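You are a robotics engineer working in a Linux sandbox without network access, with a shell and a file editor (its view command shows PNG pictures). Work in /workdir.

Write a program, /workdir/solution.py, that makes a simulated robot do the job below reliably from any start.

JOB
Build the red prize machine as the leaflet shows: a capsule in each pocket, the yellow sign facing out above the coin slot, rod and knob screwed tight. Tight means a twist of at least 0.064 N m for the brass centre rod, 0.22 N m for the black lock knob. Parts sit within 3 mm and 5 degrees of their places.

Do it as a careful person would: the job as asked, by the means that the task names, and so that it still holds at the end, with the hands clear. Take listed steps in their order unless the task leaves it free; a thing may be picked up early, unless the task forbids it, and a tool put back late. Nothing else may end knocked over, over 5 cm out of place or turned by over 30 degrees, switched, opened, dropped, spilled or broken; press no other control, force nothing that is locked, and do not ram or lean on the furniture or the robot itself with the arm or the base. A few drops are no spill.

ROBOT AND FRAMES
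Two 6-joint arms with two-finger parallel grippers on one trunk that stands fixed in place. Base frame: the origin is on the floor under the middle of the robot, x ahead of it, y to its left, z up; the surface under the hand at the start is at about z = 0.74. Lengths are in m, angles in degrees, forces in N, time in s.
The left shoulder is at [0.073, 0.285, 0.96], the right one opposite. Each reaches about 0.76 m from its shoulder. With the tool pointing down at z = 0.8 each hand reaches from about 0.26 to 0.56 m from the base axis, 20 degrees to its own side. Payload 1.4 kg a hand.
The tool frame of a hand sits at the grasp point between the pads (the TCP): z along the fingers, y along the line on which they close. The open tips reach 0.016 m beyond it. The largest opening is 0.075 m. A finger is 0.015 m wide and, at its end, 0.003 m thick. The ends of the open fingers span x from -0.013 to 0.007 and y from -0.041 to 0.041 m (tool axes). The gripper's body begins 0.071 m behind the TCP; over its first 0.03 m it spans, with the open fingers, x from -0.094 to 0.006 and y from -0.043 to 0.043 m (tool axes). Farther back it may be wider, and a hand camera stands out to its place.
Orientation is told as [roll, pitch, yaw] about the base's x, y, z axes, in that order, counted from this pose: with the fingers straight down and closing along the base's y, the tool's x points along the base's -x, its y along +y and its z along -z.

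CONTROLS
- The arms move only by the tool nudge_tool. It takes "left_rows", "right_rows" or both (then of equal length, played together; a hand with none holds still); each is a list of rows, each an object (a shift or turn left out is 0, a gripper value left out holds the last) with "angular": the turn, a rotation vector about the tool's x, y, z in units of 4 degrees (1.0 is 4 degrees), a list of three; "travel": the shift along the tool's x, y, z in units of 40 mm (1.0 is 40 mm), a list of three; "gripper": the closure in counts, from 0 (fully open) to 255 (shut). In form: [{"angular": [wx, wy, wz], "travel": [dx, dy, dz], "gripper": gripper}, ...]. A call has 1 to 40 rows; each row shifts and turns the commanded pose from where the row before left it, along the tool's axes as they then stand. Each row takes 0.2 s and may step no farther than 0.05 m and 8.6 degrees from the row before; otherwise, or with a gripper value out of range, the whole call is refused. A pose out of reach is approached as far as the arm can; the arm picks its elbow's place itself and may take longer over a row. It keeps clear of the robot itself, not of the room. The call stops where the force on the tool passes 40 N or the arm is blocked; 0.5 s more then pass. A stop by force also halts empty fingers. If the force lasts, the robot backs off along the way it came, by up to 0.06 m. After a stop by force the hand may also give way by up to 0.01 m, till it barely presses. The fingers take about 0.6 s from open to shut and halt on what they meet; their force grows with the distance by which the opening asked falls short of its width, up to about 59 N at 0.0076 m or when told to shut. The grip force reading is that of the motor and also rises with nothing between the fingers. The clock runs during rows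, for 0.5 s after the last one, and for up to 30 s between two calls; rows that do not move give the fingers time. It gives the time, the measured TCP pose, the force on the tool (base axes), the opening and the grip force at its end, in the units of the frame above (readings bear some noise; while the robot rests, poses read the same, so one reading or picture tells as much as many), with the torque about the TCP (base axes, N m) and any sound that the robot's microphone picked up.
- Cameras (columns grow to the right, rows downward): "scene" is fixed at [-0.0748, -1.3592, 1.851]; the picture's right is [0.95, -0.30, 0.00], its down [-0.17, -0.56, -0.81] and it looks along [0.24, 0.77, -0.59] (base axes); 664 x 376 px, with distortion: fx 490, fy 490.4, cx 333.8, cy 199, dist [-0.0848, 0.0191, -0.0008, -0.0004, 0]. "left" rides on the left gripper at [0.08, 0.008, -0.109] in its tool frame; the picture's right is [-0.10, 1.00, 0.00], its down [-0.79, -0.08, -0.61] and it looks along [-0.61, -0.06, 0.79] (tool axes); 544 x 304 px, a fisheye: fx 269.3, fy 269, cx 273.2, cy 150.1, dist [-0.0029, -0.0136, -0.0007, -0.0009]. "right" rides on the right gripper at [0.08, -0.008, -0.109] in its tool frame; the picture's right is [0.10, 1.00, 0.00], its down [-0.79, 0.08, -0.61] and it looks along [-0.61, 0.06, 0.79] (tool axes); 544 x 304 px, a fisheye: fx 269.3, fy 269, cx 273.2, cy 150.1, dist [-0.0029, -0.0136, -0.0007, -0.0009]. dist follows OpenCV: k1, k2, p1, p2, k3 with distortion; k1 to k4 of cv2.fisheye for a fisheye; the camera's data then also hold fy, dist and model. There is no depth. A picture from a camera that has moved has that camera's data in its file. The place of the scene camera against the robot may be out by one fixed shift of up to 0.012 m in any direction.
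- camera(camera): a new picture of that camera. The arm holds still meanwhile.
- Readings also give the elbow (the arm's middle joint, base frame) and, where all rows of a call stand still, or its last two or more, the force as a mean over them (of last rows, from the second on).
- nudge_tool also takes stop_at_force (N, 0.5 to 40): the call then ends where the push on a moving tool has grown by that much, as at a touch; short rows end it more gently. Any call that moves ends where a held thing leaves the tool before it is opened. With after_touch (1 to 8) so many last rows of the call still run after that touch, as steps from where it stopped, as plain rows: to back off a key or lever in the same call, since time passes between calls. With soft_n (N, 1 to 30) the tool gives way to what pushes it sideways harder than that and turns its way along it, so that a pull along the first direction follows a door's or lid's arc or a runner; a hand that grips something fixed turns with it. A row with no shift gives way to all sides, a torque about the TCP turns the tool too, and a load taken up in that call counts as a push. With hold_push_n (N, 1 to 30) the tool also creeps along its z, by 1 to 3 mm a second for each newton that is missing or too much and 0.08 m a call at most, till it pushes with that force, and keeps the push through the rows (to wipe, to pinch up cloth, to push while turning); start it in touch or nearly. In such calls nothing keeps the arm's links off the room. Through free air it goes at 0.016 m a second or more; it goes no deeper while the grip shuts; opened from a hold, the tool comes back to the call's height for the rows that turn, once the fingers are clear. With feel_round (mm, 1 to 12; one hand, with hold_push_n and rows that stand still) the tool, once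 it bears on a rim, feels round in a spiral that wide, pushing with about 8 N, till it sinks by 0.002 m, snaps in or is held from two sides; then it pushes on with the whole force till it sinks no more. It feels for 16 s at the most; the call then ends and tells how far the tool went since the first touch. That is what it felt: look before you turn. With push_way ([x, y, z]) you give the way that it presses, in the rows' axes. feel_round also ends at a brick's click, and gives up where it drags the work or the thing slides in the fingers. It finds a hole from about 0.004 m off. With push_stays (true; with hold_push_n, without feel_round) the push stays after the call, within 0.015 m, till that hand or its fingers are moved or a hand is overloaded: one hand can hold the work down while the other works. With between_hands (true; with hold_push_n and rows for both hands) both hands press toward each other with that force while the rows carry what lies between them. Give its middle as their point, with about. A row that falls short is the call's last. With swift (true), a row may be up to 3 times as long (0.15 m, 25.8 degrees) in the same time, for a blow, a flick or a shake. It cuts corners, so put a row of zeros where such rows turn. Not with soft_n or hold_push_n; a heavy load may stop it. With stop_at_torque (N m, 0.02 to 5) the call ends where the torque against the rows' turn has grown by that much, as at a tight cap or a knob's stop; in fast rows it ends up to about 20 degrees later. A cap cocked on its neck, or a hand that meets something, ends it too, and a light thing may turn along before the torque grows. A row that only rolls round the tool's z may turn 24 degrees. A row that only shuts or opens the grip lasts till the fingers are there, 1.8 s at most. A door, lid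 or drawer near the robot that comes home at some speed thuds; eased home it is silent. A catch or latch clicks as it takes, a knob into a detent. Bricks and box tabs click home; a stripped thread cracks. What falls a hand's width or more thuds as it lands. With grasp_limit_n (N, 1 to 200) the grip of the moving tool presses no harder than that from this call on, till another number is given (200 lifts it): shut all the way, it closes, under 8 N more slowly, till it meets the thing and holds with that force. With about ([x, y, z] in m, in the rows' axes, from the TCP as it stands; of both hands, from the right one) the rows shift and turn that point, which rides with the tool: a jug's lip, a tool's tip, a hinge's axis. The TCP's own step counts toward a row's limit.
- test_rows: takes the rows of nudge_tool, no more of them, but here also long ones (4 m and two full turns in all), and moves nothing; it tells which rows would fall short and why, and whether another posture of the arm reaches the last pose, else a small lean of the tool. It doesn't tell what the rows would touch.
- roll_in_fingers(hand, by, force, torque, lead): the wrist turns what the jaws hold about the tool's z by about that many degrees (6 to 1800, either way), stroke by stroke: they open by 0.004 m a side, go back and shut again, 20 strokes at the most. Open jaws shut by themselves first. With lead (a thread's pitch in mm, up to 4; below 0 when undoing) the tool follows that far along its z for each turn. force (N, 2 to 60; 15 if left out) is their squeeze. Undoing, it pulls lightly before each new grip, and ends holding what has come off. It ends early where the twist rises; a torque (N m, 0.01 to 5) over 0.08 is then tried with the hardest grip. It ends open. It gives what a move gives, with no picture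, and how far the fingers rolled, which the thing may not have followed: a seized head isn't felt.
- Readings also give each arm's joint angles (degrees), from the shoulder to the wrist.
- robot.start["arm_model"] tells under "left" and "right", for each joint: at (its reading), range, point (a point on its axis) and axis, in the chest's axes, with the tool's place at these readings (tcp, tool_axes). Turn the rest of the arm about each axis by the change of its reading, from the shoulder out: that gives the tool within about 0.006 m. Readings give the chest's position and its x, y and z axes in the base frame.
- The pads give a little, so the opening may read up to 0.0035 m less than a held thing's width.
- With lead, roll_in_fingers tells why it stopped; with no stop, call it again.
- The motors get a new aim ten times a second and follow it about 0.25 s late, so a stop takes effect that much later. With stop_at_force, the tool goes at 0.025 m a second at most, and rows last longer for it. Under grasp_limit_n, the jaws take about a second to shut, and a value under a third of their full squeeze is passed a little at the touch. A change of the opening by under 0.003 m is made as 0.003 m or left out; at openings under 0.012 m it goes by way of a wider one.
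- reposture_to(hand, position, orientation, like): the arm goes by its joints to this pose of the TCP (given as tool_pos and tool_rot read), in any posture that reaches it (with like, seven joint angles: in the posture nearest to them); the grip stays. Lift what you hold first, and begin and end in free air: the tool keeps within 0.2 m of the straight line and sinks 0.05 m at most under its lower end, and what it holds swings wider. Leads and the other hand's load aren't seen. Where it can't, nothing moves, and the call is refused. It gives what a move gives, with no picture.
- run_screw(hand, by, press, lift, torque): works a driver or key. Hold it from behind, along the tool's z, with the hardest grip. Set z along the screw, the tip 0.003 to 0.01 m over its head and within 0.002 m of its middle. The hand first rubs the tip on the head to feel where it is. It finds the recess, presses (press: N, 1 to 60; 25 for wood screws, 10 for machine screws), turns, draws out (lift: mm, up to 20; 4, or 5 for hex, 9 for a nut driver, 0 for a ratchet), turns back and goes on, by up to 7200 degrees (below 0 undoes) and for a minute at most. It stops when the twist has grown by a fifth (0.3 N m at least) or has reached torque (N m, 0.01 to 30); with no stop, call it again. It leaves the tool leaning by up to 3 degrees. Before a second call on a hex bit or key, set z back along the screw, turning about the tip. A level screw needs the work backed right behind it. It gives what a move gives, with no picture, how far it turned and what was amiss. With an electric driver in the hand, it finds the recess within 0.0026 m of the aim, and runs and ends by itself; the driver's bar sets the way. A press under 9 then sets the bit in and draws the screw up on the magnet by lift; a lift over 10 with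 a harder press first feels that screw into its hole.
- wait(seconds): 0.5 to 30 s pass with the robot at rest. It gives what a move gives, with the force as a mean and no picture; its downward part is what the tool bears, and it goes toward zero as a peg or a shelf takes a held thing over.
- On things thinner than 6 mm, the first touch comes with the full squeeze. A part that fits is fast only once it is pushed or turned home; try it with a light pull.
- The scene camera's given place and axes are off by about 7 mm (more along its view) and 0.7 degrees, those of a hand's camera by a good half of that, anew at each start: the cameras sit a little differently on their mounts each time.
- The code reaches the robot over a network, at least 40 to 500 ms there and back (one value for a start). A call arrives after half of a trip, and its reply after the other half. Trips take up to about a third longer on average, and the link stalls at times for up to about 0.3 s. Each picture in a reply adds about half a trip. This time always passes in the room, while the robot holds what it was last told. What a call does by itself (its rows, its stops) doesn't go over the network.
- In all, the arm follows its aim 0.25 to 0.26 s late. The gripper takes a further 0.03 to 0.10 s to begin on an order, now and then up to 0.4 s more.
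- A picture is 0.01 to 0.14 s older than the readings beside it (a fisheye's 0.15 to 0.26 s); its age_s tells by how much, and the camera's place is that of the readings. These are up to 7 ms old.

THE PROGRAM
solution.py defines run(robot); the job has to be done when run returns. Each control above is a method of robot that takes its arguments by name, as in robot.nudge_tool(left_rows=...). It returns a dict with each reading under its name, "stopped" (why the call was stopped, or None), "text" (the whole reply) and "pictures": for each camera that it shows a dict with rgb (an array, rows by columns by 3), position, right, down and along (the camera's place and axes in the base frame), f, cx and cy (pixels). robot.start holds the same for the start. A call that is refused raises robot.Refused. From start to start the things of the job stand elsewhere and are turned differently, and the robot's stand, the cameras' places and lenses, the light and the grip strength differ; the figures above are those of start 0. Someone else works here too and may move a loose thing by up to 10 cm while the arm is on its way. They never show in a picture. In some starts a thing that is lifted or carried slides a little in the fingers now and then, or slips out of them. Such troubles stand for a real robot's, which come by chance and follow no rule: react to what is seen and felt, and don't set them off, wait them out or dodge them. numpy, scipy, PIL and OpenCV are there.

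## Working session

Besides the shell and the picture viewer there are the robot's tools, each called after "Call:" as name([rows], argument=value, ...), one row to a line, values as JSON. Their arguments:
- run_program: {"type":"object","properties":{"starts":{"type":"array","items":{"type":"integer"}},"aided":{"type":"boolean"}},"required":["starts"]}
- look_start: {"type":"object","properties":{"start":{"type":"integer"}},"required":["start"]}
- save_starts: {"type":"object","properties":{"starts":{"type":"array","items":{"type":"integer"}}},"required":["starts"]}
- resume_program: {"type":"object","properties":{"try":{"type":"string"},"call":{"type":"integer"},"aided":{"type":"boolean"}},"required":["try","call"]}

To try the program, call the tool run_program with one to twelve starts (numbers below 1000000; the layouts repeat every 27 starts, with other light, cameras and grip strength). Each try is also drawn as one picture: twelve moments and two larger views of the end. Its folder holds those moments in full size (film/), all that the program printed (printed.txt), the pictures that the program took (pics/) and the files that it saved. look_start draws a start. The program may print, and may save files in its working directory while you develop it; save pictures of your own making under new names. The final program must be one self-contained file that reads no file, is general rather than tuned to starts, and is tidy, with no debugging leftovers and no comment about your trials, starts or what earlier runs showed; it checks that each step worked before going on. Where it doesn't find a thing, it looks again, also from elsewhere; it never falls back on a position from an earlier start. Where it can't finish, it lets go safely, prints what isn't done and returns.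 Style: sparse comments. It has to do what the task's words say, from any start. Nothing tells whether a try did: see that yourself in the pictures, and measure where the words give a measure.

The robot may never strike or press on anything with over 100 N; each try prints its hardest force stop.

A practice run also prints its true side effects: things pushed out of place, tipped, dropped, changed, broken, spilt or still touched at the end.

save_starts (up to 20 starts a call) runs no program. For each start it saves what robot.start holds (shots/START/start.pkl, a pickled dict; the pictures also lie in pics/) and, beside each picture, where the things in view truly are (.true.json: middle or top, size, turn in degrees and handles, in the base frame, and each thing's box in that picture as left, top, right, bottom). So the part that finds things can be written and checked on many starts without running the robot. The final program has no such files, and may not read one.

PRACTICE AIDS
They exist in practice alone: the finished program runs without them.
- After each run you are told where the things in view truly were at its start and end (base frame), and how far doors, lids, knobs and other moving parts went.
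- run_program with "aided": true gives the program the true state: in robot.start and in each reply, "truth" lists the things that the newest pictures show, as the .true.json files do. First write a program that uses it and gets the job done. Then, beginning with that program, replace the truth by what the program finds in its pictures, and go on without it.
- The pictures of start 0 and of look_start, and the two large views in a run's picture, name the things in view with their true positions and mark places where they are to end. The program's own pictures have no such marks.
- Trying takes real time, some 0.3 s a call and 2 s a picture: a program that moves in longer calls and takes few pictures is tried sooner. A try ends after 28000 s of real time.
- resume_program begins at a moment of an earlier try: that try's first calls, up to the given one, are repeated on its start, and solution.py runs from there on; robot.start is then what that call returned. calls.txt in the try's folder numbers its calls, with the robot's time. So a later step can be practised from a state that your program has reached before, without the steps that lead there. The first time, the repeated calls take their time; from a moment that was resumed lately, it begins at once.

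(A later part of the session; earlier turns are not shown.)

```bash
cd /workdir && cat src/h_work.py
```

```text
# ---------------------------------------------------------------- handling

def grips(heights, tilts, turns, sideways=(0,)):
    """Tool poses in a part's frame, with their costs; heights and sideways map values to costs."""
    poses, costs = [], []
    for (z, z_cost), tilt, turn, x in itertools.product(heights.items(), tilts, turns, sideways):
        lowest = 0.016 * math.cos(tilt * DEG) + 0.007 * abs(math.sin(tilt * DEG))
        poses.append(yawed(turn * DEG, (0, 0, z + lowest)) @ shift(x) @ pitched(-tilt * DEG) @ DOWN)
        costs.append(z_cost + (abs(tilt - 8) / 30) ** 2 + abs(x) * 30)
    return np.array(poses), np.array(costs)


class Kind:
    """How one kind of part is taken, carried and put in.

    width and gape are the fingers' openings on it and round it; draw lifts it out of its rack;
    entry is its height over its seat at the first touch, short the height at which it is let go,
    caught the height under which it finds the rest of its way by itself; span is the half length
    that has to line up; loose and seated tell how it may lie off."""

    def __init__(self, holds, width, gape, force, draw, entry, loose, seated=None, short=0.0, caught=0.003, span=0.0):
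        self.holds, self.costs = holds
        self.width, self.gape, self.force = width, gape, force
        self.draw, self.entry, self.short, self.caught, self.span = draw, entry, short, caught, span
        self.loose, self.seated = spread(*loose), spread(*seated or (1, 1, 0, 0, 0, 0))

    def held_at(self, opening):
        return -min(0.004, 0.6 * self.width) < opening - self.width < 0.003


Source = namedtuple("Source", "holder seat grasp hold draw")
PITCH, THREAD = 0.00125, {ROD: 0.0075, KNOB: 0.008}
FLAT = (POST, PANE, SIGN)
PECKS = 0.001 * np.array([(0, 0), (0, 0), (0, 0), (0, 1), (0, -1), (1, 0), (-1, 0), (1, 1), (-1, -1), (1, -1), (-1, 1), (0, 0)])
ROUND, SQUARE, TILTS = range(0, 360, 15), range(0, 360, 90), range(-10, 71, 10)
KINDS = {
    WHEEL: Kind(grips({0.017: 0}, TILTS, ROUND), 0.023, 0.045, 40, 0.03, 0.01, (4, 4, 0, 0, 0, 4), (0.5, 0.5, 0, 0, 0, 2),
                span=0.015),
    CAPSULE: Kind(grips({0.013: 0}, TILTS, ROUND), 0.026, 0.04, 14, 0.03, 0.014, (3, 3, 0, 0, 0, 0), short=0.005, caught=0.008),
    ROD: Kind(grips({0.065: 0, 0.085: 0.4}, TILTS, ROUND), 0.011, 0.028, 60, 0.045, 0.027, (3, 3, 0, 1, 1, 0), (0.4, 0.4, 0, 0.1, 0.1, 0),
              caught=0.008),
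    POST: Kind(grips({0.062: 0, 0.085: 0.4}, TILTS, SQUARE), 0.0132, 0.028, 50, 0.045, 0.024, (3, 3, 0, 1, 1, 2),
               (0.6, 0.6, 0, 0.2, 0.2, 1.5), caught=0.013, span=0.01),
    PANE: Kind(grips({0.07: 0, 0.08: 0.3}, range(-40, 71, 10), (0, 180), (0, -0.015)), 0.002, 0.018, 60, 0.035, 0.1,
               (3, 3, 0, 2, 0.3, 1.5), caught=0.015, span=0.053),
    LID: Kind(grips({0.0125: 0}, TILTS, ROUND), 0.033, 0.055, 60, 0.03, 0.041, (4, 4, 0, 0, 0, 3), span=0.05),
    KNOB: Kind(grips({0.003: 0}, TILTS, ROUND), 0.029, 0.05, 35, 0.03, 0.005, (4, 4, 0, 0, 0, 0)),
}
KINDS[SIGN] = KINDS[PANE]
KINDS[BASE] = Kind(grips({DECK + 0.0015: 0}, TILTS, SQUARE), 0.022, 0.042, 60, 0, 0, (4, 4, 0, 0, 0, 3))
KINDS[PANE_RACK] = Kind(grips({0.075: 0, 0.085: 1.5}, range(-40, 71, 10), (0, 180), (0.02, 0, -0.02, -0.04)), 0.002, 0.028, 60,
                        0, 0, (4, 4, 0, 0, 0, 3))
WALLS = [yawed(angle) @ shift(0, -CORNER, DECK) for angle in QUARTERS]


class Worker(Finder):
    """Takes parts and puts them in their seats."""

    def play(self, arm, path, opening=None, **options):
        through = super().play(arm, path, opening, **options)
        if arm.held and not KINDS[arm.held.shape].held_at(arm.opening):
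            part, arm.held = arm.held, None
            part.seat = yawed(heading(part.pose), (*part.pos[:2], TABLE))
            self.fingers(arm, KINDS[part.shape].gape)
            raise Trouble(f"the {part.name} slipped out of the fingers")
        return through

    def confirm(self, view, part, doubt=1.0):
        """Fits a part that is not in the fingers. False if the picture does not show it there."""
        before = {body: body.seat for body in self.room.bodies}
        if part.holder not in (None, self.base):
            self.place([view], part.holder, 0.7 * doubt)
            doubt = 0.5
        fit = self.refine([view], {part: own_axes(part, doubt * KINDS[part.shape].loose)})
        self.note('confirm', fit, part)
        if not fit.shows(part):
            for body, seat in before.items():
                body.seat = seat
        return fit.shows(part)

    def locate(self, arm, part):
        """Takes a close look at a part, and searches for it if it is not where it was."""
        for attempt in range(4):
            thing = part.holder or part
            top = part.skin[part.shape.skin[:, 2] > part.shape.height - 0.01]
            self.park(self.room.other(arm))
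            view = self.look(arm, top, (0.16, 0.34 + 0.04 * attempt), (45, 80),
                             lambda q, cameras: -6 * np.linalg.norm(cameras[:, :3, 3] - part.middle, axis=1),
                             [part], 0.9 - 0.1 * attempt, thing.skin if thing.shape is PANE_RACK else None, 5000)
            if view and self.confirm(view, part):
                return
            if thing is self.base:
                self.follow_base()
            elif thing.shape in PATTERNS:
                self.search([thing], [], [thing.pos[:2]] * 2)
        raise Trouble(f"the {part.name} is not to be seen")

    def tipped(self, part):
        """The pose in which a part is gripped: a pane is tipped in its slot toward the robot."""
        if part.holder is None or part.holder.shape is not PANE_RACK:
            return part.pose
        upright = yawed(heading(part.pose), part.pos)
        return upright @ frame(about(0, 4 * DEG * upright[:2, 1] @ unit((part.pos - self.right.foot)[:2])))

    def astride(self, part, holds):
        """The tool's poses with the open fingers round the part."""
        tools = self.tipped(part) @ holds
        tools[..., 3] = (part.pose @ holds)[..., 3]
        return tools

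    def choose(self, part, seats):
        """The arm, hold and seat that suit best, or None."""
        kind, turn = KINDS[part.shape], 1.8 * (part.shape in THREAD)
        stages = ((-turn, kind.short), (-turn / 2, kind.entry / 2), (0, kind.entry + 0.012), (0, 0.7 * self.rise(part)))
        options = []
        for arm in self.arms:
            tools = self.astride(part, kind.holds)
            taking = np.array([arm.solve(shift(z=z) @ tools) for z in (0, self.draw(part), self.rise(part))])
            usable = arm.margin(taking).min(0)
            for i in np.flatnonzero(usable > 3):
                usable[i] *= self.room.clearance(arm, taking[0, i], kind.gape, [part], loaded=False, alone=True)[0] > 0.0015
            for seat in seats:
                putting = np.array([arm.solve(self.base.pose @ seat @ yawed(a, UP * z) @ kind.holds) for a, z in stages])
                margin = np.minimum(usable, arm.margin(putting).min(0))
                cost = kind.costs + 8 / np.maximum(margin, 1) + 0.3 * self.room.effort(taking[0], putting[0])
                options += [(cost[i], arm, i, seat, np.vstack([taking[:, i], putting[:, i]])) for i in np.flatnonzero(margin > 3)]
        best = None
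        for cost, arm, i, seat, q in sorted(options, key=lambda option: option[0])[:1000]:
            if best and cost > best[0]:
                break
            room = self.room.clearance(arm, q, kind.gape, [part], loaded=False, alone=True)
            cost += 0.004 / max(np.delete(room, [0, 3]).min(), 1e-4)
            if room.min() > 0.0015 and (best is None or cost < best[0]):
                best = cost, arm, kind.holds[i], seat
        return best and best[1:]

    @staticmethod
    def rise(part):
        """How far above its hold the hand comes in."""
        return part.shape.height - KINDS[part.shape].holds[:, 2, 3].min() + 0.025

    def draw(self, part):
        """How far the part is lifted to come free."""
        kind = KINDS[part.shape]
        return kind.entry + 0.01 if part.holder is self.base else kind.draw

    def go(self, arm, pose, opening=None):
        goal = arm.solve(pose)
        if arm.margin(goal) < 0:
            raise Trouble(f"the {arm.name} arm does not reach")
        if self.room.clearance(arm, goal)[0] < min(0.02, self.room.clearance(arm, goal, alone=True)[0]):
            self.park(self.room.other(arm))
        if not self.travel(arm, goal, opening):
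            self.park(self.room.other(arm))
            if not self.travel(arm, goal, opening):
                raise Trouble(f"no way for the {arm.name} arm")

    def headroom(self, arm, pose, most):
        """How far, up to most, the arm's reach lets the tool rise from pose."""
        heights = np.linspace(0, most, 16)
        within = arm.margin(arm.solve(np.array([shift(z=z) @ pose for z in heights[1:]]))) > 0.5
        return heights[np.cumprod(within).sum()]

    def grip(self, arm, part, hold, gape):
        """Comes down on a part and shuts the fingers on it."""
        kind = KINDS[part.shape]
        above = shift(z=self.rise(part)) @ self.astride(part, hold)
        self.go(arm, above, gape)
        self.settle(arm, above, within=0.0015)
        if not self.confirm(self.view(arm), part, 0.4):
            raise Trouble(f"the {part.name} is not under the hand")
        low = shift(z=0.002) @ self.astride(part, hold)
        self.slide(arm, shift(z=self.headroom(arm, low, self.rise(part))) @ low, low, 0.008)
        if not np.allclose(part.pose, self.tipped(part)):
            part.pose = self.tipped(part)
            self.slide(arm, low, part.pose @ hold, 0.003)
        self.settle(arm, part.pose @ hold, within=0.0012)
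        self.fingers(arm, 0, kind.force)
        if not kind.held_at(arm.opening):
            self.withdraw(arm, part, gape)
            raise Trouble(f"the fingers missed the {part.name}")

    def unclasp(self, arm, gape):
        self.play(arm, [arm.joints + arm.lag] * 2)
        self.fingers(arm, gape)
        if arm.adrift and arm.margin(arm.joints) > 1:
            self.settle(arm, arm.tool(), within=0.002)

    def withdraw(self, arm, part, gape):
        self.unclasp(arm, gape)
        rise = self.headroom(arm, arm.tool(), self.rise(part))
        if rise:
            self.slide(arm, arm.tool(), shift(z=rise) @ arm.tool(), 0.008)

    def take(self, part, seats):
        """Grips the part with a hold that suits one of the seats. Returns the arm and that seat."""
        choice = self.choose(part, seats)
        self.locate(choice[0] if choice else min(self.arms, key=lambda arm: -part.pos[1] * arm.side), part)
        choice = self.choose(part, seats)
        if not choice:
            raise Trouble(f"no hold on the {part.name} brings it to its place")
        arm, hold, seat = choice
        self.note('fetch %s %s tilt %.0f' % (part.name, arm.name, lean(hold @ DOWN) / DEG))
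        self.grip(arm, part, hold, KINDS[part.shape].gape)
        arm.grasp = inverse(arm.tool()) @ part.pose
        arm.grasp[1, 3] -= (arm.grasp @ np.r_[hold[:3, 3], 1])[1]
        arm.held, arm.source = part, Source(part.holder, part.seat, arm.grasp.copy(), hold, self.draw(part))
        part.holder, part.seat = None, part.pose
        return arm, seat

    def lift(self, arm):
        """Draws the gripped part out of its place."""
        part, source = arm.held, arm.source
        start = (source.holder.pose @ source.seat if source.holder else source.seat) @ source.hold
        self.slide(arm, start, shift(z=max(source.draw, self.headroom(arm, start, source.draw + 0.02))) @ start, 0.006)
        if arm.tool()[2, 3] - start[2, 3] < 0.5 * source.draw:
            self.slide(arm, arm.tool(), start, 0.004)
            self.release(arm, source.holder, source.seat)
            raise Trouble(f"the {part.name} does not come free")

    def watch(self, arm, points, used):
        """The other hand looks at points along the line on which the fingers close, from a place not yet used."""
        watcher, across = self.room.other(arm), arm.tool()[:3, 1]

        def crosswise(q, cameras):
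            eyes = cameras[:, :3, 3]
            rays = eyes - points.mean(0)
            stale = sum(np.exp(-((eyes - view.eye) ** 2).sum(1) / 0.07 ** 2) for view in used)
            return 3 * np.minimum(np.abs(unit(rays) @ across), 0.75) - 6 * np.linalg.norm(rays, axis=1) - stale

        whole = np.vstack([points, arm.held.skin[::1 + len(arm.held.skin) // (2 * len(points))]])
        if watcher.opening < 0.07:
            self.fingers(watcher, 0.075)
        return self.look(watcher, points, (0.16, 0.34), (18, 60), crosswise, share=0.7, whole=whole, count=8000)

    @staticmethod
    def square_up(arm):
        """The pads centre the held part, and lay a flat one along themselves."""
        across = unit(arm.grasp[1, :3] * [1, 1, 0])
        across = across.round() if arm.held.shape in FLAT else across
        arm.grasp = frame(rotation(np.cross(arm.grasp[:3, :3] @ across, [0, 1, 0]))) @ arm.grasp
        arm.grasp[1, 3] = 0
        arm.held.pose = arm.tool() @ arm.grasp

    @staticmethod
    def leeway(arm, doubt):
        """One-sigma twists by which the held part may lie off: in the fingers, and with the hand."""
        part, tool = arm.held, arm.tool()
        axes = np.array([np.cross(tool[:3, 1], part.pose[:3, 2]), tool[:3, 1], part.pose[:3, 2]]).T
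        sigmas = spread(1.5 * doubt, 0.5, 1.5 * doubt, 0.35, 2 * doubt, 0.35 if part.shape in FLAT else 1.2 * doubt)
        shifts, turns = (axes @ half for half in np.split(sigmas, 2))
        return np.vstack([shifts - skew(part.middle - tool[:3, 3]) @ turns, turns])

    def find_slip(self, arm, views):
        """Finds how far the held part has slid down in the fingers."""
        part, scored = arm.held, []
        self.note('SNAP', (arm, views))
        self.square_up(arm)
        for slip in np.arange(0, min(0.03, 0.6 * part.shape.height), 0.005):
            part.pose = shift(z=-slip) @ arm.tool() @ arm.grasp
            fit = self.refine(views, {part: self.leeway(arm, 1.3)}, [self.base])
            share, count = fit.support(part)
            scored.append((count * (1 - 0.5 / max(share, 0.1)) - 4 * (slip > 0), inverse(arm.tool()) @ part.pose))
            fit.undo()
        self.note('slip ' + ' '.join('%.0f(%.0f)' % (s, 1e3 * (arm.tool() @ (arm.grasp - g))[2, 3]) for s, g in scored))
        arm.grasp = max(scored, key=lambda entry: entry[0])[1]

    def measure(self, arm, views, doubt, anchors):
        """Finds how the held part, and the seated parts that are to take it, lie against the machine."""
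        part = arm.held
        self.square_up(arm)
        free = {body: own_axes(body, doubt * KINDS[body.shape].seated) for body in anchors}
        fit = self.refine(views, {**free, part: self.leeway(arm, doubt)}, [self.base])
        arm.grasp = inverse(arm.tool()) @ part.pose
        return fit

    def aimed(self, arm, seat, height):
        """The tool's pose with the held part that high over its seat."""
        return self.base.pose @ shift(z=height) @ seat @ inverse(arm.grasp)

    def offset(self, part, seat):
        """The twist from the seat to the part, in the seat's axes."""
        return twist_between(np.eye(4), inverse(self.base.pose @ seat) @ part.pose)

    def trued(self, seat, anchors):
        """The seat, moved to where the parts that form it stand."""
        if not anchors:
            return seat
        if anchors[0].shape is WHEEL:
            wheel = anchors[0].seat
            return yawed(wrap(heading(wheel), math.pi / 2), (*wheel[:2, 3], 0)) @ seat
        tops = np.array([apply(body.seat, (0, 0, body.shape.height))[:2] for body in anchors])
        turn = 0.0
        if len(anchors) > 1:
            found, meant = (p - p.mean(0) for p in (tops @ [1, 1j], np.sign(tops) @ [1, 1j]))
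            turn = np.angle(found @ meant.conj())
        return yawed(heading(seat) + turn, (*tops.mean(0), seat[2, 3]))

    def hover(self, arm, seat, anchors, aside):
        """Brings the held part just over its seat, watched by both cameras.

        Returns the true seat, or None if the base is no longer there."""
        part = arm.held
        kind = KINDS[part.shape]
        for turn in range(4):
            views = [self.view(arm), self.view(self.room.other(arm))]
            if not self.track(views):
                self.note('lost base')
                return None
            if not turn:
                self.find_slip(arm, views)
            fit = self.measure(arm, views, 0.4 if turn else 1.0, anchors)
            if not fit.shows(part, 0.55):
                fit.undo()
                arm.grasp = inverse(arm.tool()) @ part.pose
                self.find_slip(arm, views)
                fit = self.measure(arm, views, 3.0, anchors)
            true = self.trued(seat, anchors) @ aside
            off = self.offset(part, true)
            self.note("hover", fit, part, off)
            if turn and (turn == 3 or np.linalg.norm(off * [1, 1, 0, 0.02, 0.02, kind.span]) < 0.0007):
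                return true
            if off[2] > kind.entry + 0.012:
                self.slide(arm, arm.tool(), self.aimed(arm, true, kind.entry + 0.007), 0.006)
            self.settle(arm, self.aimed(arm, true, kind.entry + 0.004), part.pos)

    def lower(self, arm, seat, end):
        """Lets the held part down till it is that high over its seat or comes to bear. Returns its height."""
        kind = KINDS[arm.held.shape]
        aim = height = self.offset(arm.held, seat)[2]
        while height > end + 0.001 and height - aim < 0.009:
            step = 0.009 if height > kind.entry - 0.008 else 0.016
            start, aim = aim, max(min(aim, height) - step, min(end - 0.003, aim - 0.004))
            self.slide(arm, self.aimed(arm, seat, start), self.aimed(arm, seat, aim), step / 6, shake=0.8)
            height = self.offset(arm.held, seat)[2]
            self.note("low %.1f" % (aim * 1e3), None, None, self.offset(arm.held, seat))
        return height

    def back_off(self, arm, seat, height):
        self.play(arm, [arm.joints + arm.lag] * 2)
        self.slide(arm, arm.tool(), self.aimed(arm, seat, height), 0.005)

    def insert(self, arm, seat, anchors=()):
        """Puts the held part in. Where it lands on a rim, lifts it, looks again and tries next to it."""
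        part, used, true = arm.held, [], None
        kind = KINDS[part.shape]
        mouth = circle(max(kind.span, 0.008), kind.entry + 0.005, 0.02)[:, :3]
        for attempt, (x, y) in enumerate(PECKS):
            if true is None:
                near = self.aimed(arm, seat, kind.entry + 0.008)
                self.go(arm, shift(z=0.8 * self.headroom(arm, near, 0.025)) @ near)
            if true is None or attempt % 2 == 0:
                used += filter(None, [self.watch(arm, apply(self.base.pose @ seat, mouth), used)])
            true = self.hover(arm, seat, anchors, shift(x, y))
            if true is None:
                self.follow_base()
            elif self.lower(arm, true, kind.short) < kind.caught:
                return true @ shift(-x, -y)
            else:
                self.back_off(arm, true, kind.entry + 0.008)
        raise Trouble(f"the {part.name} does not go in")

    def release(self, arm, holder=None, seat=None):
        part, arm.held = arm.held, None
        part.holder, part.seat = holder, part.pose if seat is None else seat
        self.withdraw(arm, part, KINDS[part.shape].gape)

    def sweep(self, arm, grip, start, end, rise=(0, 0), **options):
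        """Swings the tool round the machine's axis. Returns the angle reached, and whether that is the end."""
        count = 2 + int(abs(end - start) / (8 * DEG))
        poses = [self.base.pose @ yawed(a, UP * z) @ grip for a, z in np.linspace((start, rise[0]), (end, rise[1]), count)]
        through = self.play(arm, arm.solve(np.array(poses)) + arm.lag, **options)
        return end + wrap(heading(arm.tool() @ inverse(poses[-1]))), through

    def stroke(self, arm, part, grip):
        """The widest free span of angles round the machine's axis."""
        angles = np.arange(-36, 37) * 5 * DEG
        q = arm.solve(np.array([self.base.pose @ yawed(a) @ grip for a in angles]))
        free = arm.margin(q) > 5
        free[free] = self.room.clearance(arm, q[free], KINDS[part.shape].gape, [part], loaded=False) > 0.002
        low = high = 36
        while low > 0 and free[low - 1] and low > 4:
            low -= 1
        while high < 72 and free[high + 1] and high - low < 34:
            high += 1
        return angles[high], angles[low]

    def screw(self, arm, seat, torque):
        """Turns the held part clockwise, stroke by stroke, till it is down and resists with that torque."""
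        part = arm.held
        kind, turns = KINDS[part.shape], THREAD[part.shape] / PITCH
        slip = max(0.0, (inverse(arm.grasp) - inverse(arm.source.grasp))[2, 3])
        grip = inverse(self.base.pose) @ shift(z=-self.offset(part, seat)[2] - slip) @ arm.tool()
        high, low = self.stroke(arm, part, grip)
        angle = self.sweep(arm, grip, 0, low, (-0.005, -0.005), stop_at_torque=torque)[0] if slip < 0.003 else 0.0
        turned, stops, sunk = -angle / (2 * math.pi), 0, 0.0
        arm.held, part.holder, part.seat = None, self.base, shift(z=-THREAD[part.shape]) @ seat
        while stops < (2 if turned > turns - 1 else 5) and turned < 2 * turns + 1 and high - low > 0.5:
            sunk = -PITCH * min(turned, turns)
            self.unclasp(arm, kind.gape)
            self.sweep(arm, grip, angle, high, (sunk, sunk))
            self.settle(arm, self.base.pose @ yawed(high, UP * sunk) @ grip, within=0.0015)
            self.fingers(arm, 0, kind.force)
            angle = high
            if not kind.held_at(arm.opening):
                break
            angle, through = self.sweep(arm, grip, high, low, (sunk, sunk - 0.001), stop_at_torque=torque)
            turned += (high - angle) / (2 * math.pi)
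            stops = 0 if through else stops + 1
            self.note("stroke", None, None, np.array([turned * .36, arm.opening, 0, angle, 0, 0]))
        self.unclasp(arm, kind.gape)
        self.sweep(arm, grip, angle, 0.0, (sunk, sunk))
        self.withdraw(arm, part, kind.gape)
        if stops < 2:
            raise Trouble(f"the {part.name} does not come tight")
```

```bash
cd /workdir && cat src/g_find.py src/i_move.py src/j_job.py
```

```text
# ---------------------------------------------------------------- finding things

LOOKOUTS = [(0.4, 0.05), (0.4, 0.33), (0.62, 0.3), (0.62, -0.05), (0.62, -0.3), (0.4, -0.33)]


def own_axes(body, twists):
    """Twists given in a body's axes about its origin, as twists in base axes about its middle."""
    shifts, turns = body.pose[:3, :3] @ twists[:3], body.pose[:3, :3] @ twists[3:]
    return np.vstack([shifts - skew(body.middle - body.pos) @ turns, turns])


class Finder(Rig):
    """Finds the kit on the table, and finds a thing again when it has been moved."""

    def refine(self, views, free, fixed=()):
        """Fits the free bodies, and the cameras within their play."""
        cameras = {view: view.arm.play(view.joints, view.eye) for view in views}
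        return Fit(views, list(free) + list(fixed), {**cameras, **free}, self.room.bodies)

    def riders(self, holder):
        return [body for body in self.room.bodies if body.holder is holder]

    def clearest(self, views, body, count=4):
        """The views that show the body best."""
        top = apply(body.pose, body.shape.skin[body.shape.skin[:, 2] > 0.3 * body.shape.height])
        others = [other for other in self.room.bodies if other is not body and other.holder is not body]
        merit = np.array([view.sees(top, others).mean() ** 2 * (view.eye - body.middle)[2]
                          / np.linalg.norm(view.eye - body.middle) ** 3 for view in views])
        return [views[i] for i in np.argsort(-merit)[:count] if merit[i] > 0.15 * merit.max()]

    def place(self, views, thing, doubt):
        """Fits a thing that stands on the table. Panes lean in their slots, so they are fitted one by one."""
        panes = self.riders(thing) if thing.shape is PANE_RACK else []
        fit = self.refine(views, {thing: doubt * spread(6, 6, 0, 0, 0, 5)}, [] if panes else self.riders(thing))
        for pane in panes if fit.shows(thing) else ():
            before, pane.seat = pane.seat, pane.slot
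            if not self.refine(views, {pane: own_axes(pane, spread(0.7, 0.7, 0, 4, 0, 0.3))}).shows(pane):
                pane.seat = before
        return fit

    def spot(self, thing, views):
        """Searches the views for a thing that stands on the table. False if it is not seen."""
        before, others = thing.pose, [b for b in self.room.standing() if b is not thing and b.holder is None]
        for score, pose in PATTERNS[thing.shape].search(views):
            thing.pose = pose
            if score > 0.25 and all(other.distance(thing.middle) > 0.012 for other in others):
                if thing.shape in SLOTS and self.room.bounds and abs(wrap(heading(pose) - heading(before))) > math.pi / 2:
                    thing.pose = pose @ yawed(math.pi)
                some = self.clearest(views, thing)
                self.place(some, thing, 1.0)
                fit = self.place(some, thing, 0.4)
                self.note('spot %.2f' % score, fit, thing)
                if fit.shows(thing, 0.55, 30):
                    return True
        thing.pose = before
        return False

    def search(self, things, views, places):
        """Finds the things in these views, and in more of them taken round the given places."""
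        floor, self.room.floor = self.room.floor, TABLE + 0.145
        try:
            for scatter in (0.0, 0.05, 0.1):
                for place in places:
                    views = views + self.glance(*self.room.rng.normal(place, scatter))
                things = [thing for thing in things if not (views and self.spot(thing, views))]
                if not things:
                    return views
                places = LOOKOUTS if scatter else places
        finally:
            self.room.floor = floor
        raise Trouble(f"the {things[0].name} is not to be seen")

    def survey(self):
        """Finds the base, calibrates both arms on it, and finds all else."""
        self.find_base()
        views = self.calibrate(8)
        things = [Body(shape, shift(z=-9)) for shape in PATTERNS]
        self.room.bodies += things + [Body(shape, seat, thing) for thing in things for shape, seat in SLOTS.get(thing.shape, ())]
        views = self.search(things, views, LOOKOUTS)
        self.room.stake_out()
        self.find_front(views)

    def every(self, *shapes):
        return [body for body in self.room.bodies if body.shape in shapes]

    def find_front(self, views):
        """Turns the model of the base so that its coin plate is on the one side that is not red."""
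        plate = np.array(list(itertools.product(np.linspace(-0.027, 0.027, 7), [-0.0745], np.linspace(0.01, 0.08, 9))))
        others = [body for body in self.room.bodies if body is not self.base]
        for attempt in range(7):
            evidence = np.zeros(4)
            for (i, angle), view in itertools.product(enumerate(QUARTERS), views):
                pose = self.base.pose @ yawed(angle)
                points = apply(pose, plate)
                seen = view.sees(points, others) & (unit(points - view.eye) @ pose[:3, 1] > 0.2)
                evidence[i] += ((1 - 2 * redness(view.colours(view.project(points)[None])[0])) * seen).mean()
            order = np.argsort(-evidence)
            self.note('front %s' % evidence)
            if evidence[order[0]] - evidence[order[1]] > 0.5 and evidence[order[0]] > -0.2:
                self.base.pose = self.base.pose @ yawed(QUARTERS[order[0]])
                return
            side = self.base.pose @ yawed(QUARTERS[order[attempt % 2]])
            for arm in sorted(self.arms, key=lambda arm: arm.side * side[1, 1]):
                self.park(self.room.other(arm))
                view = self.look(arm, apply(side, plate[::8]), (0.18, 0.4), (20, 70), share=0.6)
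                if view:
                    views = views + [view]
                    break
        raise Trouble("the base's coin slot is not to be seen")

    def follow_base(self):
        """Finds the base again after it has been moved."""
        before = self.base.pose
        spots = table_grid(0.008).reshape(-1, 3)
        spots = spots[np.linalg.norm(spots - self.base.pos, axis=1) < 0.14]
        for _ in range(4):
            views = self.glance(*before[:2, 3])
            found = [yawed(heading(before) + wrap(heading(pose) - heading(before), math.pi / 2), pose[:3, 3])
                     for view in views for pose in red_boxes(view, 0.07, DECK, spots)]
            for self.base.pose in [before] + found if views else ():
                for doubt in (1.0, 0.3):
                    fit = self.refine(views, {self.base: doubt * spread(7, 7, 0, 0, 0, 5)})
                self.note('base', fit, self.base)
                if fit.support(self.base)[0] > 0.7 and fit.support(self.base)[1] > 80:
                    return self.loosen_base(0.006)
            self.base.pose = before
        raise Trouble("the base is not to be seen")

    def note(self, *what):
        pass


# ---------------------------------------------------------------- bringing things into reach

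FRICTION, FRICTION_ARM = {BASE: 12.0, PANE_RACK: 2.5}, 0.075
LOW_BALLS = np.array([(84, 0, -118, 24), (-8, -28, -86, 19), (-8, 28, -86, 19), (-44, 0, -166, 48)]) / 1000


class Mover(Worker):
    """Slides the base, and if need be the pane rack, to where the arms can work on them."""

    def slideways(self, thing, step, steps, turn, turns):
        """Poses to which the thing can be slid, the cost of getting there, and a function that gives the way."""
        size = (2 * steps + 1, 2 * steps + 1, 2 * turns + 1)
        cells = np.indices(size).reshape(3, -1).T - [steps, steps, turns]
        poses = np.tile(np.eye(4), (len(cells), 1, 1))
        poses[:, :3, :3] = about(2, heading(thing.pose) + cells[:, 2] * turn)
        poses[:, :3, 3] = thing.pos + cells * [step, step, 0]
        feet = thing.shape.foot @ np.swapaxes(poses[:, :3, :3], 1, 2) + poses[:, None, :3, 3]
        others = [body for body in self.room.standing() if body is not thing and body.holder is None]
        fixed, loose = (self.room.elbowroom([body.skin for body in others if (body.shape in PORTABLE) == portable], feet).min(1)
                        for portable in (False, True))
        start = len(cells) // 2
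        toll = 1 + 4 * np.exp(-fixed / 0.01) + 2 * np.exp(-loose / 0.01) + 4 * (loose < 0.008)
        toll[fixed < min(0.008, fixed[start] - 0.001)] = np.inf
        index, links = np.arange(len(cells)).reshape(size), []
        for move in list(itertools.product((-1, 0, 1), repeat=3))[14:]:
            a, b = (index[tuple(slice(max(0, sign * d), n + min(0, sign * d)) for d, n in zip(move, size))].ravel() for sign in (-1, 1))
            cost = np.linalg.norm(np.array(move) * [step, step, 0.1 * turn]) * (toll[a] + toll[b]) / 2
            links.append(np.c_[cost, a, b][np.isfinite(cost)])
        cost, a, b = np.vstack(links).T
        graph = coo_matrix((cost, (a.astype(int), b.astype(int))), (len(cells),) * 2)
        effort, before = dijkstra(graph, directed=False, indices=start, return_predecessors=True)
        reached = np.flatnonzero(np.isfinite(effort))

        def way(i):
            chain = [reached[i]]
            while chain[-1] != start:
                chain.append(before[chain[-1]])
            return poses[chain[::-1]]

        return poses[reached], 2 * effort[reached] + 2 * np.exp(-fixed[reached] / 0.02), way

    def strains(self, poses, heights, avoid=False):
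        """For each pose of a pane and each hold, a cost that grows as the right arm nears its limits or the machine."""
        tools = poses[:, None] @ KINDS[PANE].holds
        margin = np.min([self.right.margin(self.right.solve(shift(z=z) @ tools)) for z in heights], axis=0)
        cost = 8 / np.maximum(margin, 3) + 2 * np.maximum(6 - margin, 0)
        if avoid:
            balls = carried(tools, LOW_BALLS) - np.r_[self.base.pos, 0]
            gap = np.maximum(np.hypot(balls[..., 0], balls[..., 1]) - 0.09, balls[..., 2] - 0.195) - balls[..., 3]
            cost += 250 * np.maximum(0.015 - gap.min(-1), 0)
        return cost

    def rack_way(self, pane, front=None, stay=True):
        """A way for the pane rack that brings this pane into reach. The sign pane, its handle, goes last
        and is taken with the rack near home. Unless it may stay, the rack is moved some way."""
        rack, kind, sign = pane.holder, KINDS[PANE], self.every(SIGN)[0]
        poses, cost, way = self.slideways(rack, 0.01, 17 if pane is sign else 12, 5 * DEG, 15 if pane is sign else 10)
        moved = np.linalg.norm((poses - rack.pose)[:, :3] * [0.07, 0.07, 0, 1], axis=(1, 2))
        astray = self.astray(poses) > np.where(moved < 1e-6, 0.9, 0.8)
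        if pane is sign and not astray.all():
            cost[astray] = np.inf
        cost += 2.5 * (moved > 1e-6) if stay else 100 * (moved < 0.012)
        some = np.flatnonzero(np.isfinite(cost))
        if pane is not sign:
            cost[some] += 2 * (kind.costs + self.strains(poses[some] @ pane.slot, (0, 0.055), True)).min(1) + 6 * astray[some]
        some = np.flatnonzero(~astray)
        holding = kind.costs + (0 if front is None else self.strains(front[None], (0, kind.entry + 0.012))[0])
        cost[some] += (holding + self.strains(poses[some] @ sign.slot, (0, 0.055), True)).min(1)
        return way(np.argmin(cost))

    def astray(self, poses):
        """How far the pane rack at these poses is from home, as a share of what is allowed."""
        turned = wrap(np.arctan2(poses[..., 1, 0], poses[..., 0, 0]) - heading(self.home))
        return np.maximum(np.linalg.norm(poses[..., :3, 3] - self.home[:3, 3], axis=-1) / 0.05, np.abs(turned) / (31.5 * DEG))

    def base_way(self):
        """A way for the base to a place where both arms work well and all four panes can go in."""
        kind, start, sign = KINDS[PANE], self.base.pose, self.every(SIGN)[0]
        poses, cost, way = self.slideways(self.base, 0.015, 18, 10 * DEG, 18)
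        left, right = (np.linalg.norm((poses[:, :3, 3] - arm.foot)[:, :2], axis=1) for arm in self.arms)
        cost += ((right - 0.4) / 0.07) ** 2 + (np.maximum(left - 0.5, 0) / 0.08) ** 2
        cost += 0.8 * (np.abs(poses - start).max((1, 2)) > 1e-6)
        best = np.argsort(cost)[:2500]
        putting = [kind.costs + self.strains(poses[best] @ wall, (0, kind.entry + 0.012)) for wall in WALLS]
        cost = cost[best] + sum(costs.min(1) for costs in putting[1:])
        self.base.pose = place = poses[best[np.argmin(cost + putting[0].min(1))]]
        stand = self.rack_way(self.every(PANE)[-1])[-1]
        if self.astray(stand) > 0.8:
            stand = self.rack_way(sign)[-1]
        taking = self.strains(stand[None] @ sign.slot, (0, 0.055), True)
        self.base.pose = start
        cost += (putting[0] + taking).min(1) + 15 * np.linalg.norm(poses[best, :3, 3] - place[:3, 3], axis=1)
        return way(best[np.argmin(cost)])

    def handhold(self, thing, handle, way, twist=0.0):
        """The arm and the hold on the handle that go farthest along the way, and how many of its poses they reach."""
        kind = KINDS[thing.shape]
        pads = carried(kind.holds, finger_points(0))[..., :3]
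        holds = np.array([nudged(hold, np.r_[0, 0, 0, 0, 0, twist], pad[pad[:, 2] < handle.shape.height].mean(0))
                          for hold, pad in zip(kind.holds, pads)])
        tools = (way @ inverse(thing.pose) @ self.tipped(handle))[:, None] @ holds
        tools[0] = self.astride(handle, holds)
        options = []
        for arm in self.arms:
            q, above = arm.solve(tools), arm.solve(shift(z=self.rise(handle)) @ tools)
            margin = np.minimum.accumulate(np.minimum(arm.margin(q), arm.margin(above)))
            for i in np.flatnonzero(margin[0] > 4):
                if self.room.clearance(arm, [q[0, i], above[0, i]], kind.gape, alone=True).min() > 0.001:
                    free = margin[:, i] > 4
                    free[free] = self.room.clearance(arm, q[free, i], kind.gape, [thing] + self.riders(thing), alone=True) > 0.004
                    count = int(np.cumprod(free).sum())
                    if count >= min(2, len(way)):
                        options.append((kind.costs[i] + 8 / margin[count - 1, i] - 6 * count / len(way), arm, holds[i], count))
        return min(options, key=lambda option: option[0])[1:] if options else None

    def tow(self, arm, thing, grasp, way):
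        """Pulls the gripped thing along the way, as hard as it takes to keep it sliding."""
        metric, pull, stalls = np.array([1, 1, 0, 0, 0, FRICTION_ARM]), 0.7, 0
        for _ in range(20 + 6 * len(way)):
            before = thing.pose
            gaps = [np.linalg.norm(twist_between(before, pose) * metric) for pose in way]
            ahead = next((i for i in range(np.argmin(gaps) + 1, len(way)) if gaps[i] > 0.012), -1)
            if gaps[ahead] < 0.004 or stalls > 3 or not KINDS[thing.shape].held_at(arm.opening):
                return
            course = twist_between(before, way[ahead]) / gaps[ahead]
            goal = nudged(before, course * min(gaps[ahead], 0.006)) @ grasp
            q, load = arm.solve(goal), pull * FRICTION[thing.shape] * course * metric ** 2
            if arm.margin(q) < 0:
                return
            self.follow(arm, [arm.aim, q + arm.lag + arm.strain(q, np.r_[before[:2, 3], goal[2, 3]], load[:3], load[3:])], 0.012, 0)
            tool = arm.tool()
            turn = yawed(np.angle(complex(*tool[:2, 1]) / complex(*grasp[:2, 1])))
            thing.pose = shift(*(tool - turn @ grasp)[:2, 3], TABLE) @ turn
            gained = twist_between(before, thing.pose) * metric ** 2 @ course
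            pull = float(np.clip(pull + np.clip(25 * (0.006 - gained), -0.15, 0.12), 0, 1.7))
            stalls = stalls + 1 if gained < 0.001 and pull > 1.69 else 0
            self.note('tug %.2f %.1f %d' % (pull, gained * 1e3, ahead), None, None, twist_between(tool, thing.pose @ grasp))

    def drag(self, thing, handle, way):
        """Grips the handle and slides the thing along the way, as far as one grip goes."""
        gape = KINDS[thing.shape].gape
        turning = math.copysign(DEG, wrap(heading(way[-1]) - heading(way[0])))
        found = self.handhold(thing, handle, way)
        for twist in (10, 20, 30, -10, -20, -30, 40, -40) if thing is not handle else ():
            found = found or self.handhold(thing, handle, way[:1], twist * turning)
        if not found:
            raise Trouble(f"no hold by which to slide the {thing.name}")
        arm, hold, count = found
        self.note('drag %s %s tilt %.0f: %d of %d' % (thing.name, arm.name, lean(hold @ DOWN) / DEG, count, len(way)))
        self.grip(arm, handle, hold, gape)
        if count > 1:
            self.tow(arm, thing, inverse(thing.pose) @ handle.pose @ hold, way[:count])
        elif thing is not handle:
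            twist = wrap(np.angle(complex(*arm.tool()[:2, 1]) / complex(*thing.pose[:2, 1])), math.pi)
            thing.pose = nudged(thing.pose, np.r_[0, 0, 0, 0, 0, twist], arm.tool()[:3, 3])
        self.withdraw(arm, handle, gape)

    def set_aside(self, part, outlines):
        """Puts a part down on a free spot, clear of these outlines."""
        spots = table_grid(0.02).reshape(-1, 3)
        outlines = outlines + [body.skin for body in self.room.standing() if body is not part]
        room = self.room.elbowroom(outlines, spots) - np.linalg.norm(part.shape.foot, axis=1).max()
        cost = np.linalg.norm(spots - part.pos, axis=1) + 2 * np.maximum(spots[:, 0] - 0.5, 0) - 4 * np.minimum(room, 0.05)
        spots = spots[room > 0.012][np.argsort(cost[room > 0.012])]
        for some in np.array_split(spots, 1 + len(spots) // 6)[:8]:
            seats = [inverse(self.base.pose) @ yawed(heading(part.pose) + a, spot) for spot in some for a in (-0.7, 0, 0.7)]
            if self.choose(part, seats):
                arm, seat = self.take(part, seats)
                self.lift(arm)
                self.go(arm, self.aimed(arm, seat, 0.025))
                self.lower(arm, seat, 0.0)
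                return self.release(arm, None, self.base.pose @ seat)
        raise Trouble(f"no room to put the {part.name} aside")

    def haul(self, thing, handle, plan):
        """Slides a thing till plan finds nothing more to gain. True if it was moved."""
        moved = False
        self.locate(self.right, handle)
        for _ in range(10):
            way = plan()
            if len(way) == 1:
                return moved
            swept = [apply(pose, thing.shape.skin) for pose in way]
            blocking = [body for body in self.every(*PORTABLE) if body.holder is None and self.room.elbowroom(
                swept, apply(body.pose, body.shape.foot), False).min() < 0.008]
            try:
                if blocking:
                    self.set_aside(blocking[0], swept)
                else:
                    moved = True
                    self.drag(thing, handle, way)
            except Trouble as trouble:
                self.note('trouble %s' % trouble)
                self.let_go()
            self.follow_base() if thing is self.base else self.locate(self.right, handle)
        raise Trouble(f"the {thing.name} cannot be brought into reach")

    def let_go(self):
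        """Puts what the hands hold back where it came from."""
        for arm in self.arms:
            if arm.held:
                holder, seat, grasp, _, draw = arm.source
                place = inverse(self.base.pose) @ (holder.pose @ seat if holder else seat)
                for (x, y), arm.grasp in itertools.product(1.5 * PECKS[2:-1], (grasp, arm.grasp)):
                    self.go(arm, self.aimed(arm, place @ shift(x, y), draw))
                    self.settle(arm, self.aimed(arm, place @ shift(x, y), draw), arm.held.pos)
                    if self.lower(arm, place @ shift(x, y), 0.0) < 0.006:
                        break
                    self.back_off(arm, place, draw)
                else:
                    self.lower(arm, place, 0.0)
                self.release(arm, holder, seat)


# ---------------------------------------------------------------- the job

ANY_WAY = np.arange(12) * math.pi / 6


class Builder(Mover):
    """Follows the leaflet."""

    def mounted(self, *shapes):
        return [body for body in self.every(*shapes) if body.holder is self.base]

    def waiting(self, *shapes):
        return [body for body in self.every(*shapes) if body.holder is not self.base]

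    def anchors(self, part, seat):
        """The mounted parts that form this seat."""
        if part.shape in (PANE, SIGN):
            return [post for post in self.mounted(POST) if np.linalg.norm((post.seat - seat)[:2, 3]) < 0.07]
        return self.mounted({CAPSULE: WHEEL, LID: ROD, KNOB: ROD}.get(part.shape))

    def mount(self, part, seats, torque=None):
        """Puts the part in one of the seats, screws it tight if a torque is given, and checks it."""
        for attempt in itertools.count():
            try:
                self.let_go()
                threaded = torque and part.holder is self.base
                if part.holder and part.holder.shape is PANE_RACK:
                    self.bring(part, seats)
                arm, seat = self.take(part, [shift(z=THREAD[part.shape]) @ part.seat] if threaded else seats)
                if not threaded:
                    self.lift(arm)
                    seat = self.insert(arm, seat, self.anchors(part, seat))
                if torque:
                    self.park(self.room.other(arm))
                    self.screw(arm, seat, torque)
                else:
                    self.release(arm, self.base, seat)
                return self.inspect(arm, part)
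            except Trouble as trouble:
                self.note('trouble %s' % trouble)
                if attempt == 4:
                    raise

    def bring(self, pane, seats):
        """Slides the rack, where that is needed, till a hold on the pane suits one of the seats."""
        sign = self.every(SIGN)[0]
        if pane is sign or len(self.riders(pane.holder)) == 4 or not self.choose(pane, seats):
            self.haul(pane.holder, sign, lambda: self.rack_way(pane, self.base.pose @ WALLS[0], self.choose(pane, seats)))

    def inspect(self, arm, part):
        """Checks in pictures that the part sits in its seat."""
        seat, views = part.seat, [self.view(arm), self.view(self.room.other(arm))]
        for doubt in (1, 3, 3):
            part.seat = seat
            self.track(views)
            fit = self.refine(views, {part: own_axes(part, spread(1, 1, 1.5 * doubt, 0.5, 0.5, 1))}, [self.base])
            off = self.offset(part, seat)
            self.note('inspect', fit, part, off)
            if fit.support(part)[0] > 0.5 and abs(off[2]) < 0.0022 and np.abs(off[:2]).max() < 0.004:
                part.seat = seat
                return
            top = part.skin[part.shape.skin[:, 2] > part.shape.height - 0.01]
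            views = [self.look(hand, top, (0.16, 0.3), (20, 55), but=[part], share=0.6) or self.view(hand) for hand in self.arms]
        raise Trouble(f"the {part.name} is not in its place")

    def vacant(self, seats, *shapes):
        taken = [body.seat[:2, 3] for body in self.mounted(*shapes)]
        return [seat for seat in seats if all(np.linalg.norm(seat[:2, 3] - place) > 0.015 for place in taken)]

    def farthest(self, seats):
        """Those of the seats that lie farthest from the robot."""
        away = [np.linalg.norm((self.base.pose @ seat)[:2, 3] - self.right.foot[:2]) for seat in seats]
        return [seat for seat, distance in zip(seats, away) if distance > max(away) - 0.001]

    def prepare(self):
        self.survey()
        self.home = self.every(PANE_RACK)[0].pose
        start = self.base.pos
        if self.haul(self.base, self.base, self.base_way):
            self.calibrate(5 if np.linalg.norm(self.base.pos - start) > 0.06 else 3)

    def wheel(self):
        self.mount(self.every(WHEEL)[0], [yawed(a, UP * DECK) for a in QUARTERS])

    def capsules(self):
        seats = [yawed(a) @ yawed(b, (POCKET, 0, DECK)) for a in QUARTERS for b in ANY_WAY]
        for capsule in self.waiting(CAPSULE):
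            self.mount(capsule, self.vacant(seats, CAPSULE))

    def rod(self):
        self.mount(self.every(ROD)[0], [yawed(a, UP * (DECK + 0.0095)) for a in ANY_WAY], 0.1)

    def posts(self):
        seats = [yawed(a, (x, y, DECK - 0.024)) for x, y in CORNERS for a in QUARTERS]
        for post in self.waiting(POST)[::-1]:
            self.mount(post, self.farthest(self.vacant(seats, POST)))

    def panes(self):
        seats = [wall @ yawed(a) for wall in WALLS[1:] for a in (0, math.pi)]
        for pane in self.waiting(PANE)[::-1]:
            self.mount(pane, self.vacant(seats, PANE))
        self.mount(self.every(SIGN)[0], WALLS[:1])

    def lid(self):
        self.mount(self.every(LID)[0], [yawed(a, UP * (DECK + 0.094)) for a in QUARTERS])

    def knob(self):
        self.mount(self.every(KNOB)[0], [yawed(a, UP * (DECK + 0.13)) for a in ANY_WAY], 0.3)

    def clear_away(self):
        """Empties both hands and takes them clear of the work."""
        for _ in range(3):
            with suppress(Trouble):
                self.let_go()
        for arm in self.arms:
            if not arm.held:
                self.unclasp(arm, min(arm.opening + 0.012, 0.075))
            self.park(arm)


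def run(robot):
    builder = Builder(robot)
    steps = [builder.wheel, builder.capsules, builder.rod, builder.posts, builder.panes, builder.lid, builder.knob]
    try:
        builder.prepare()
        while steps:
            steps[0]()
            del steps[0]
        print("The prize machine is built.")
    except (Trouble, robot.Refused) as trouble:
        print(f"Stopped: {trouble}. Not done: {', '.join(step.__name__ for step in steps)}.")
    builder.clear_away()
```

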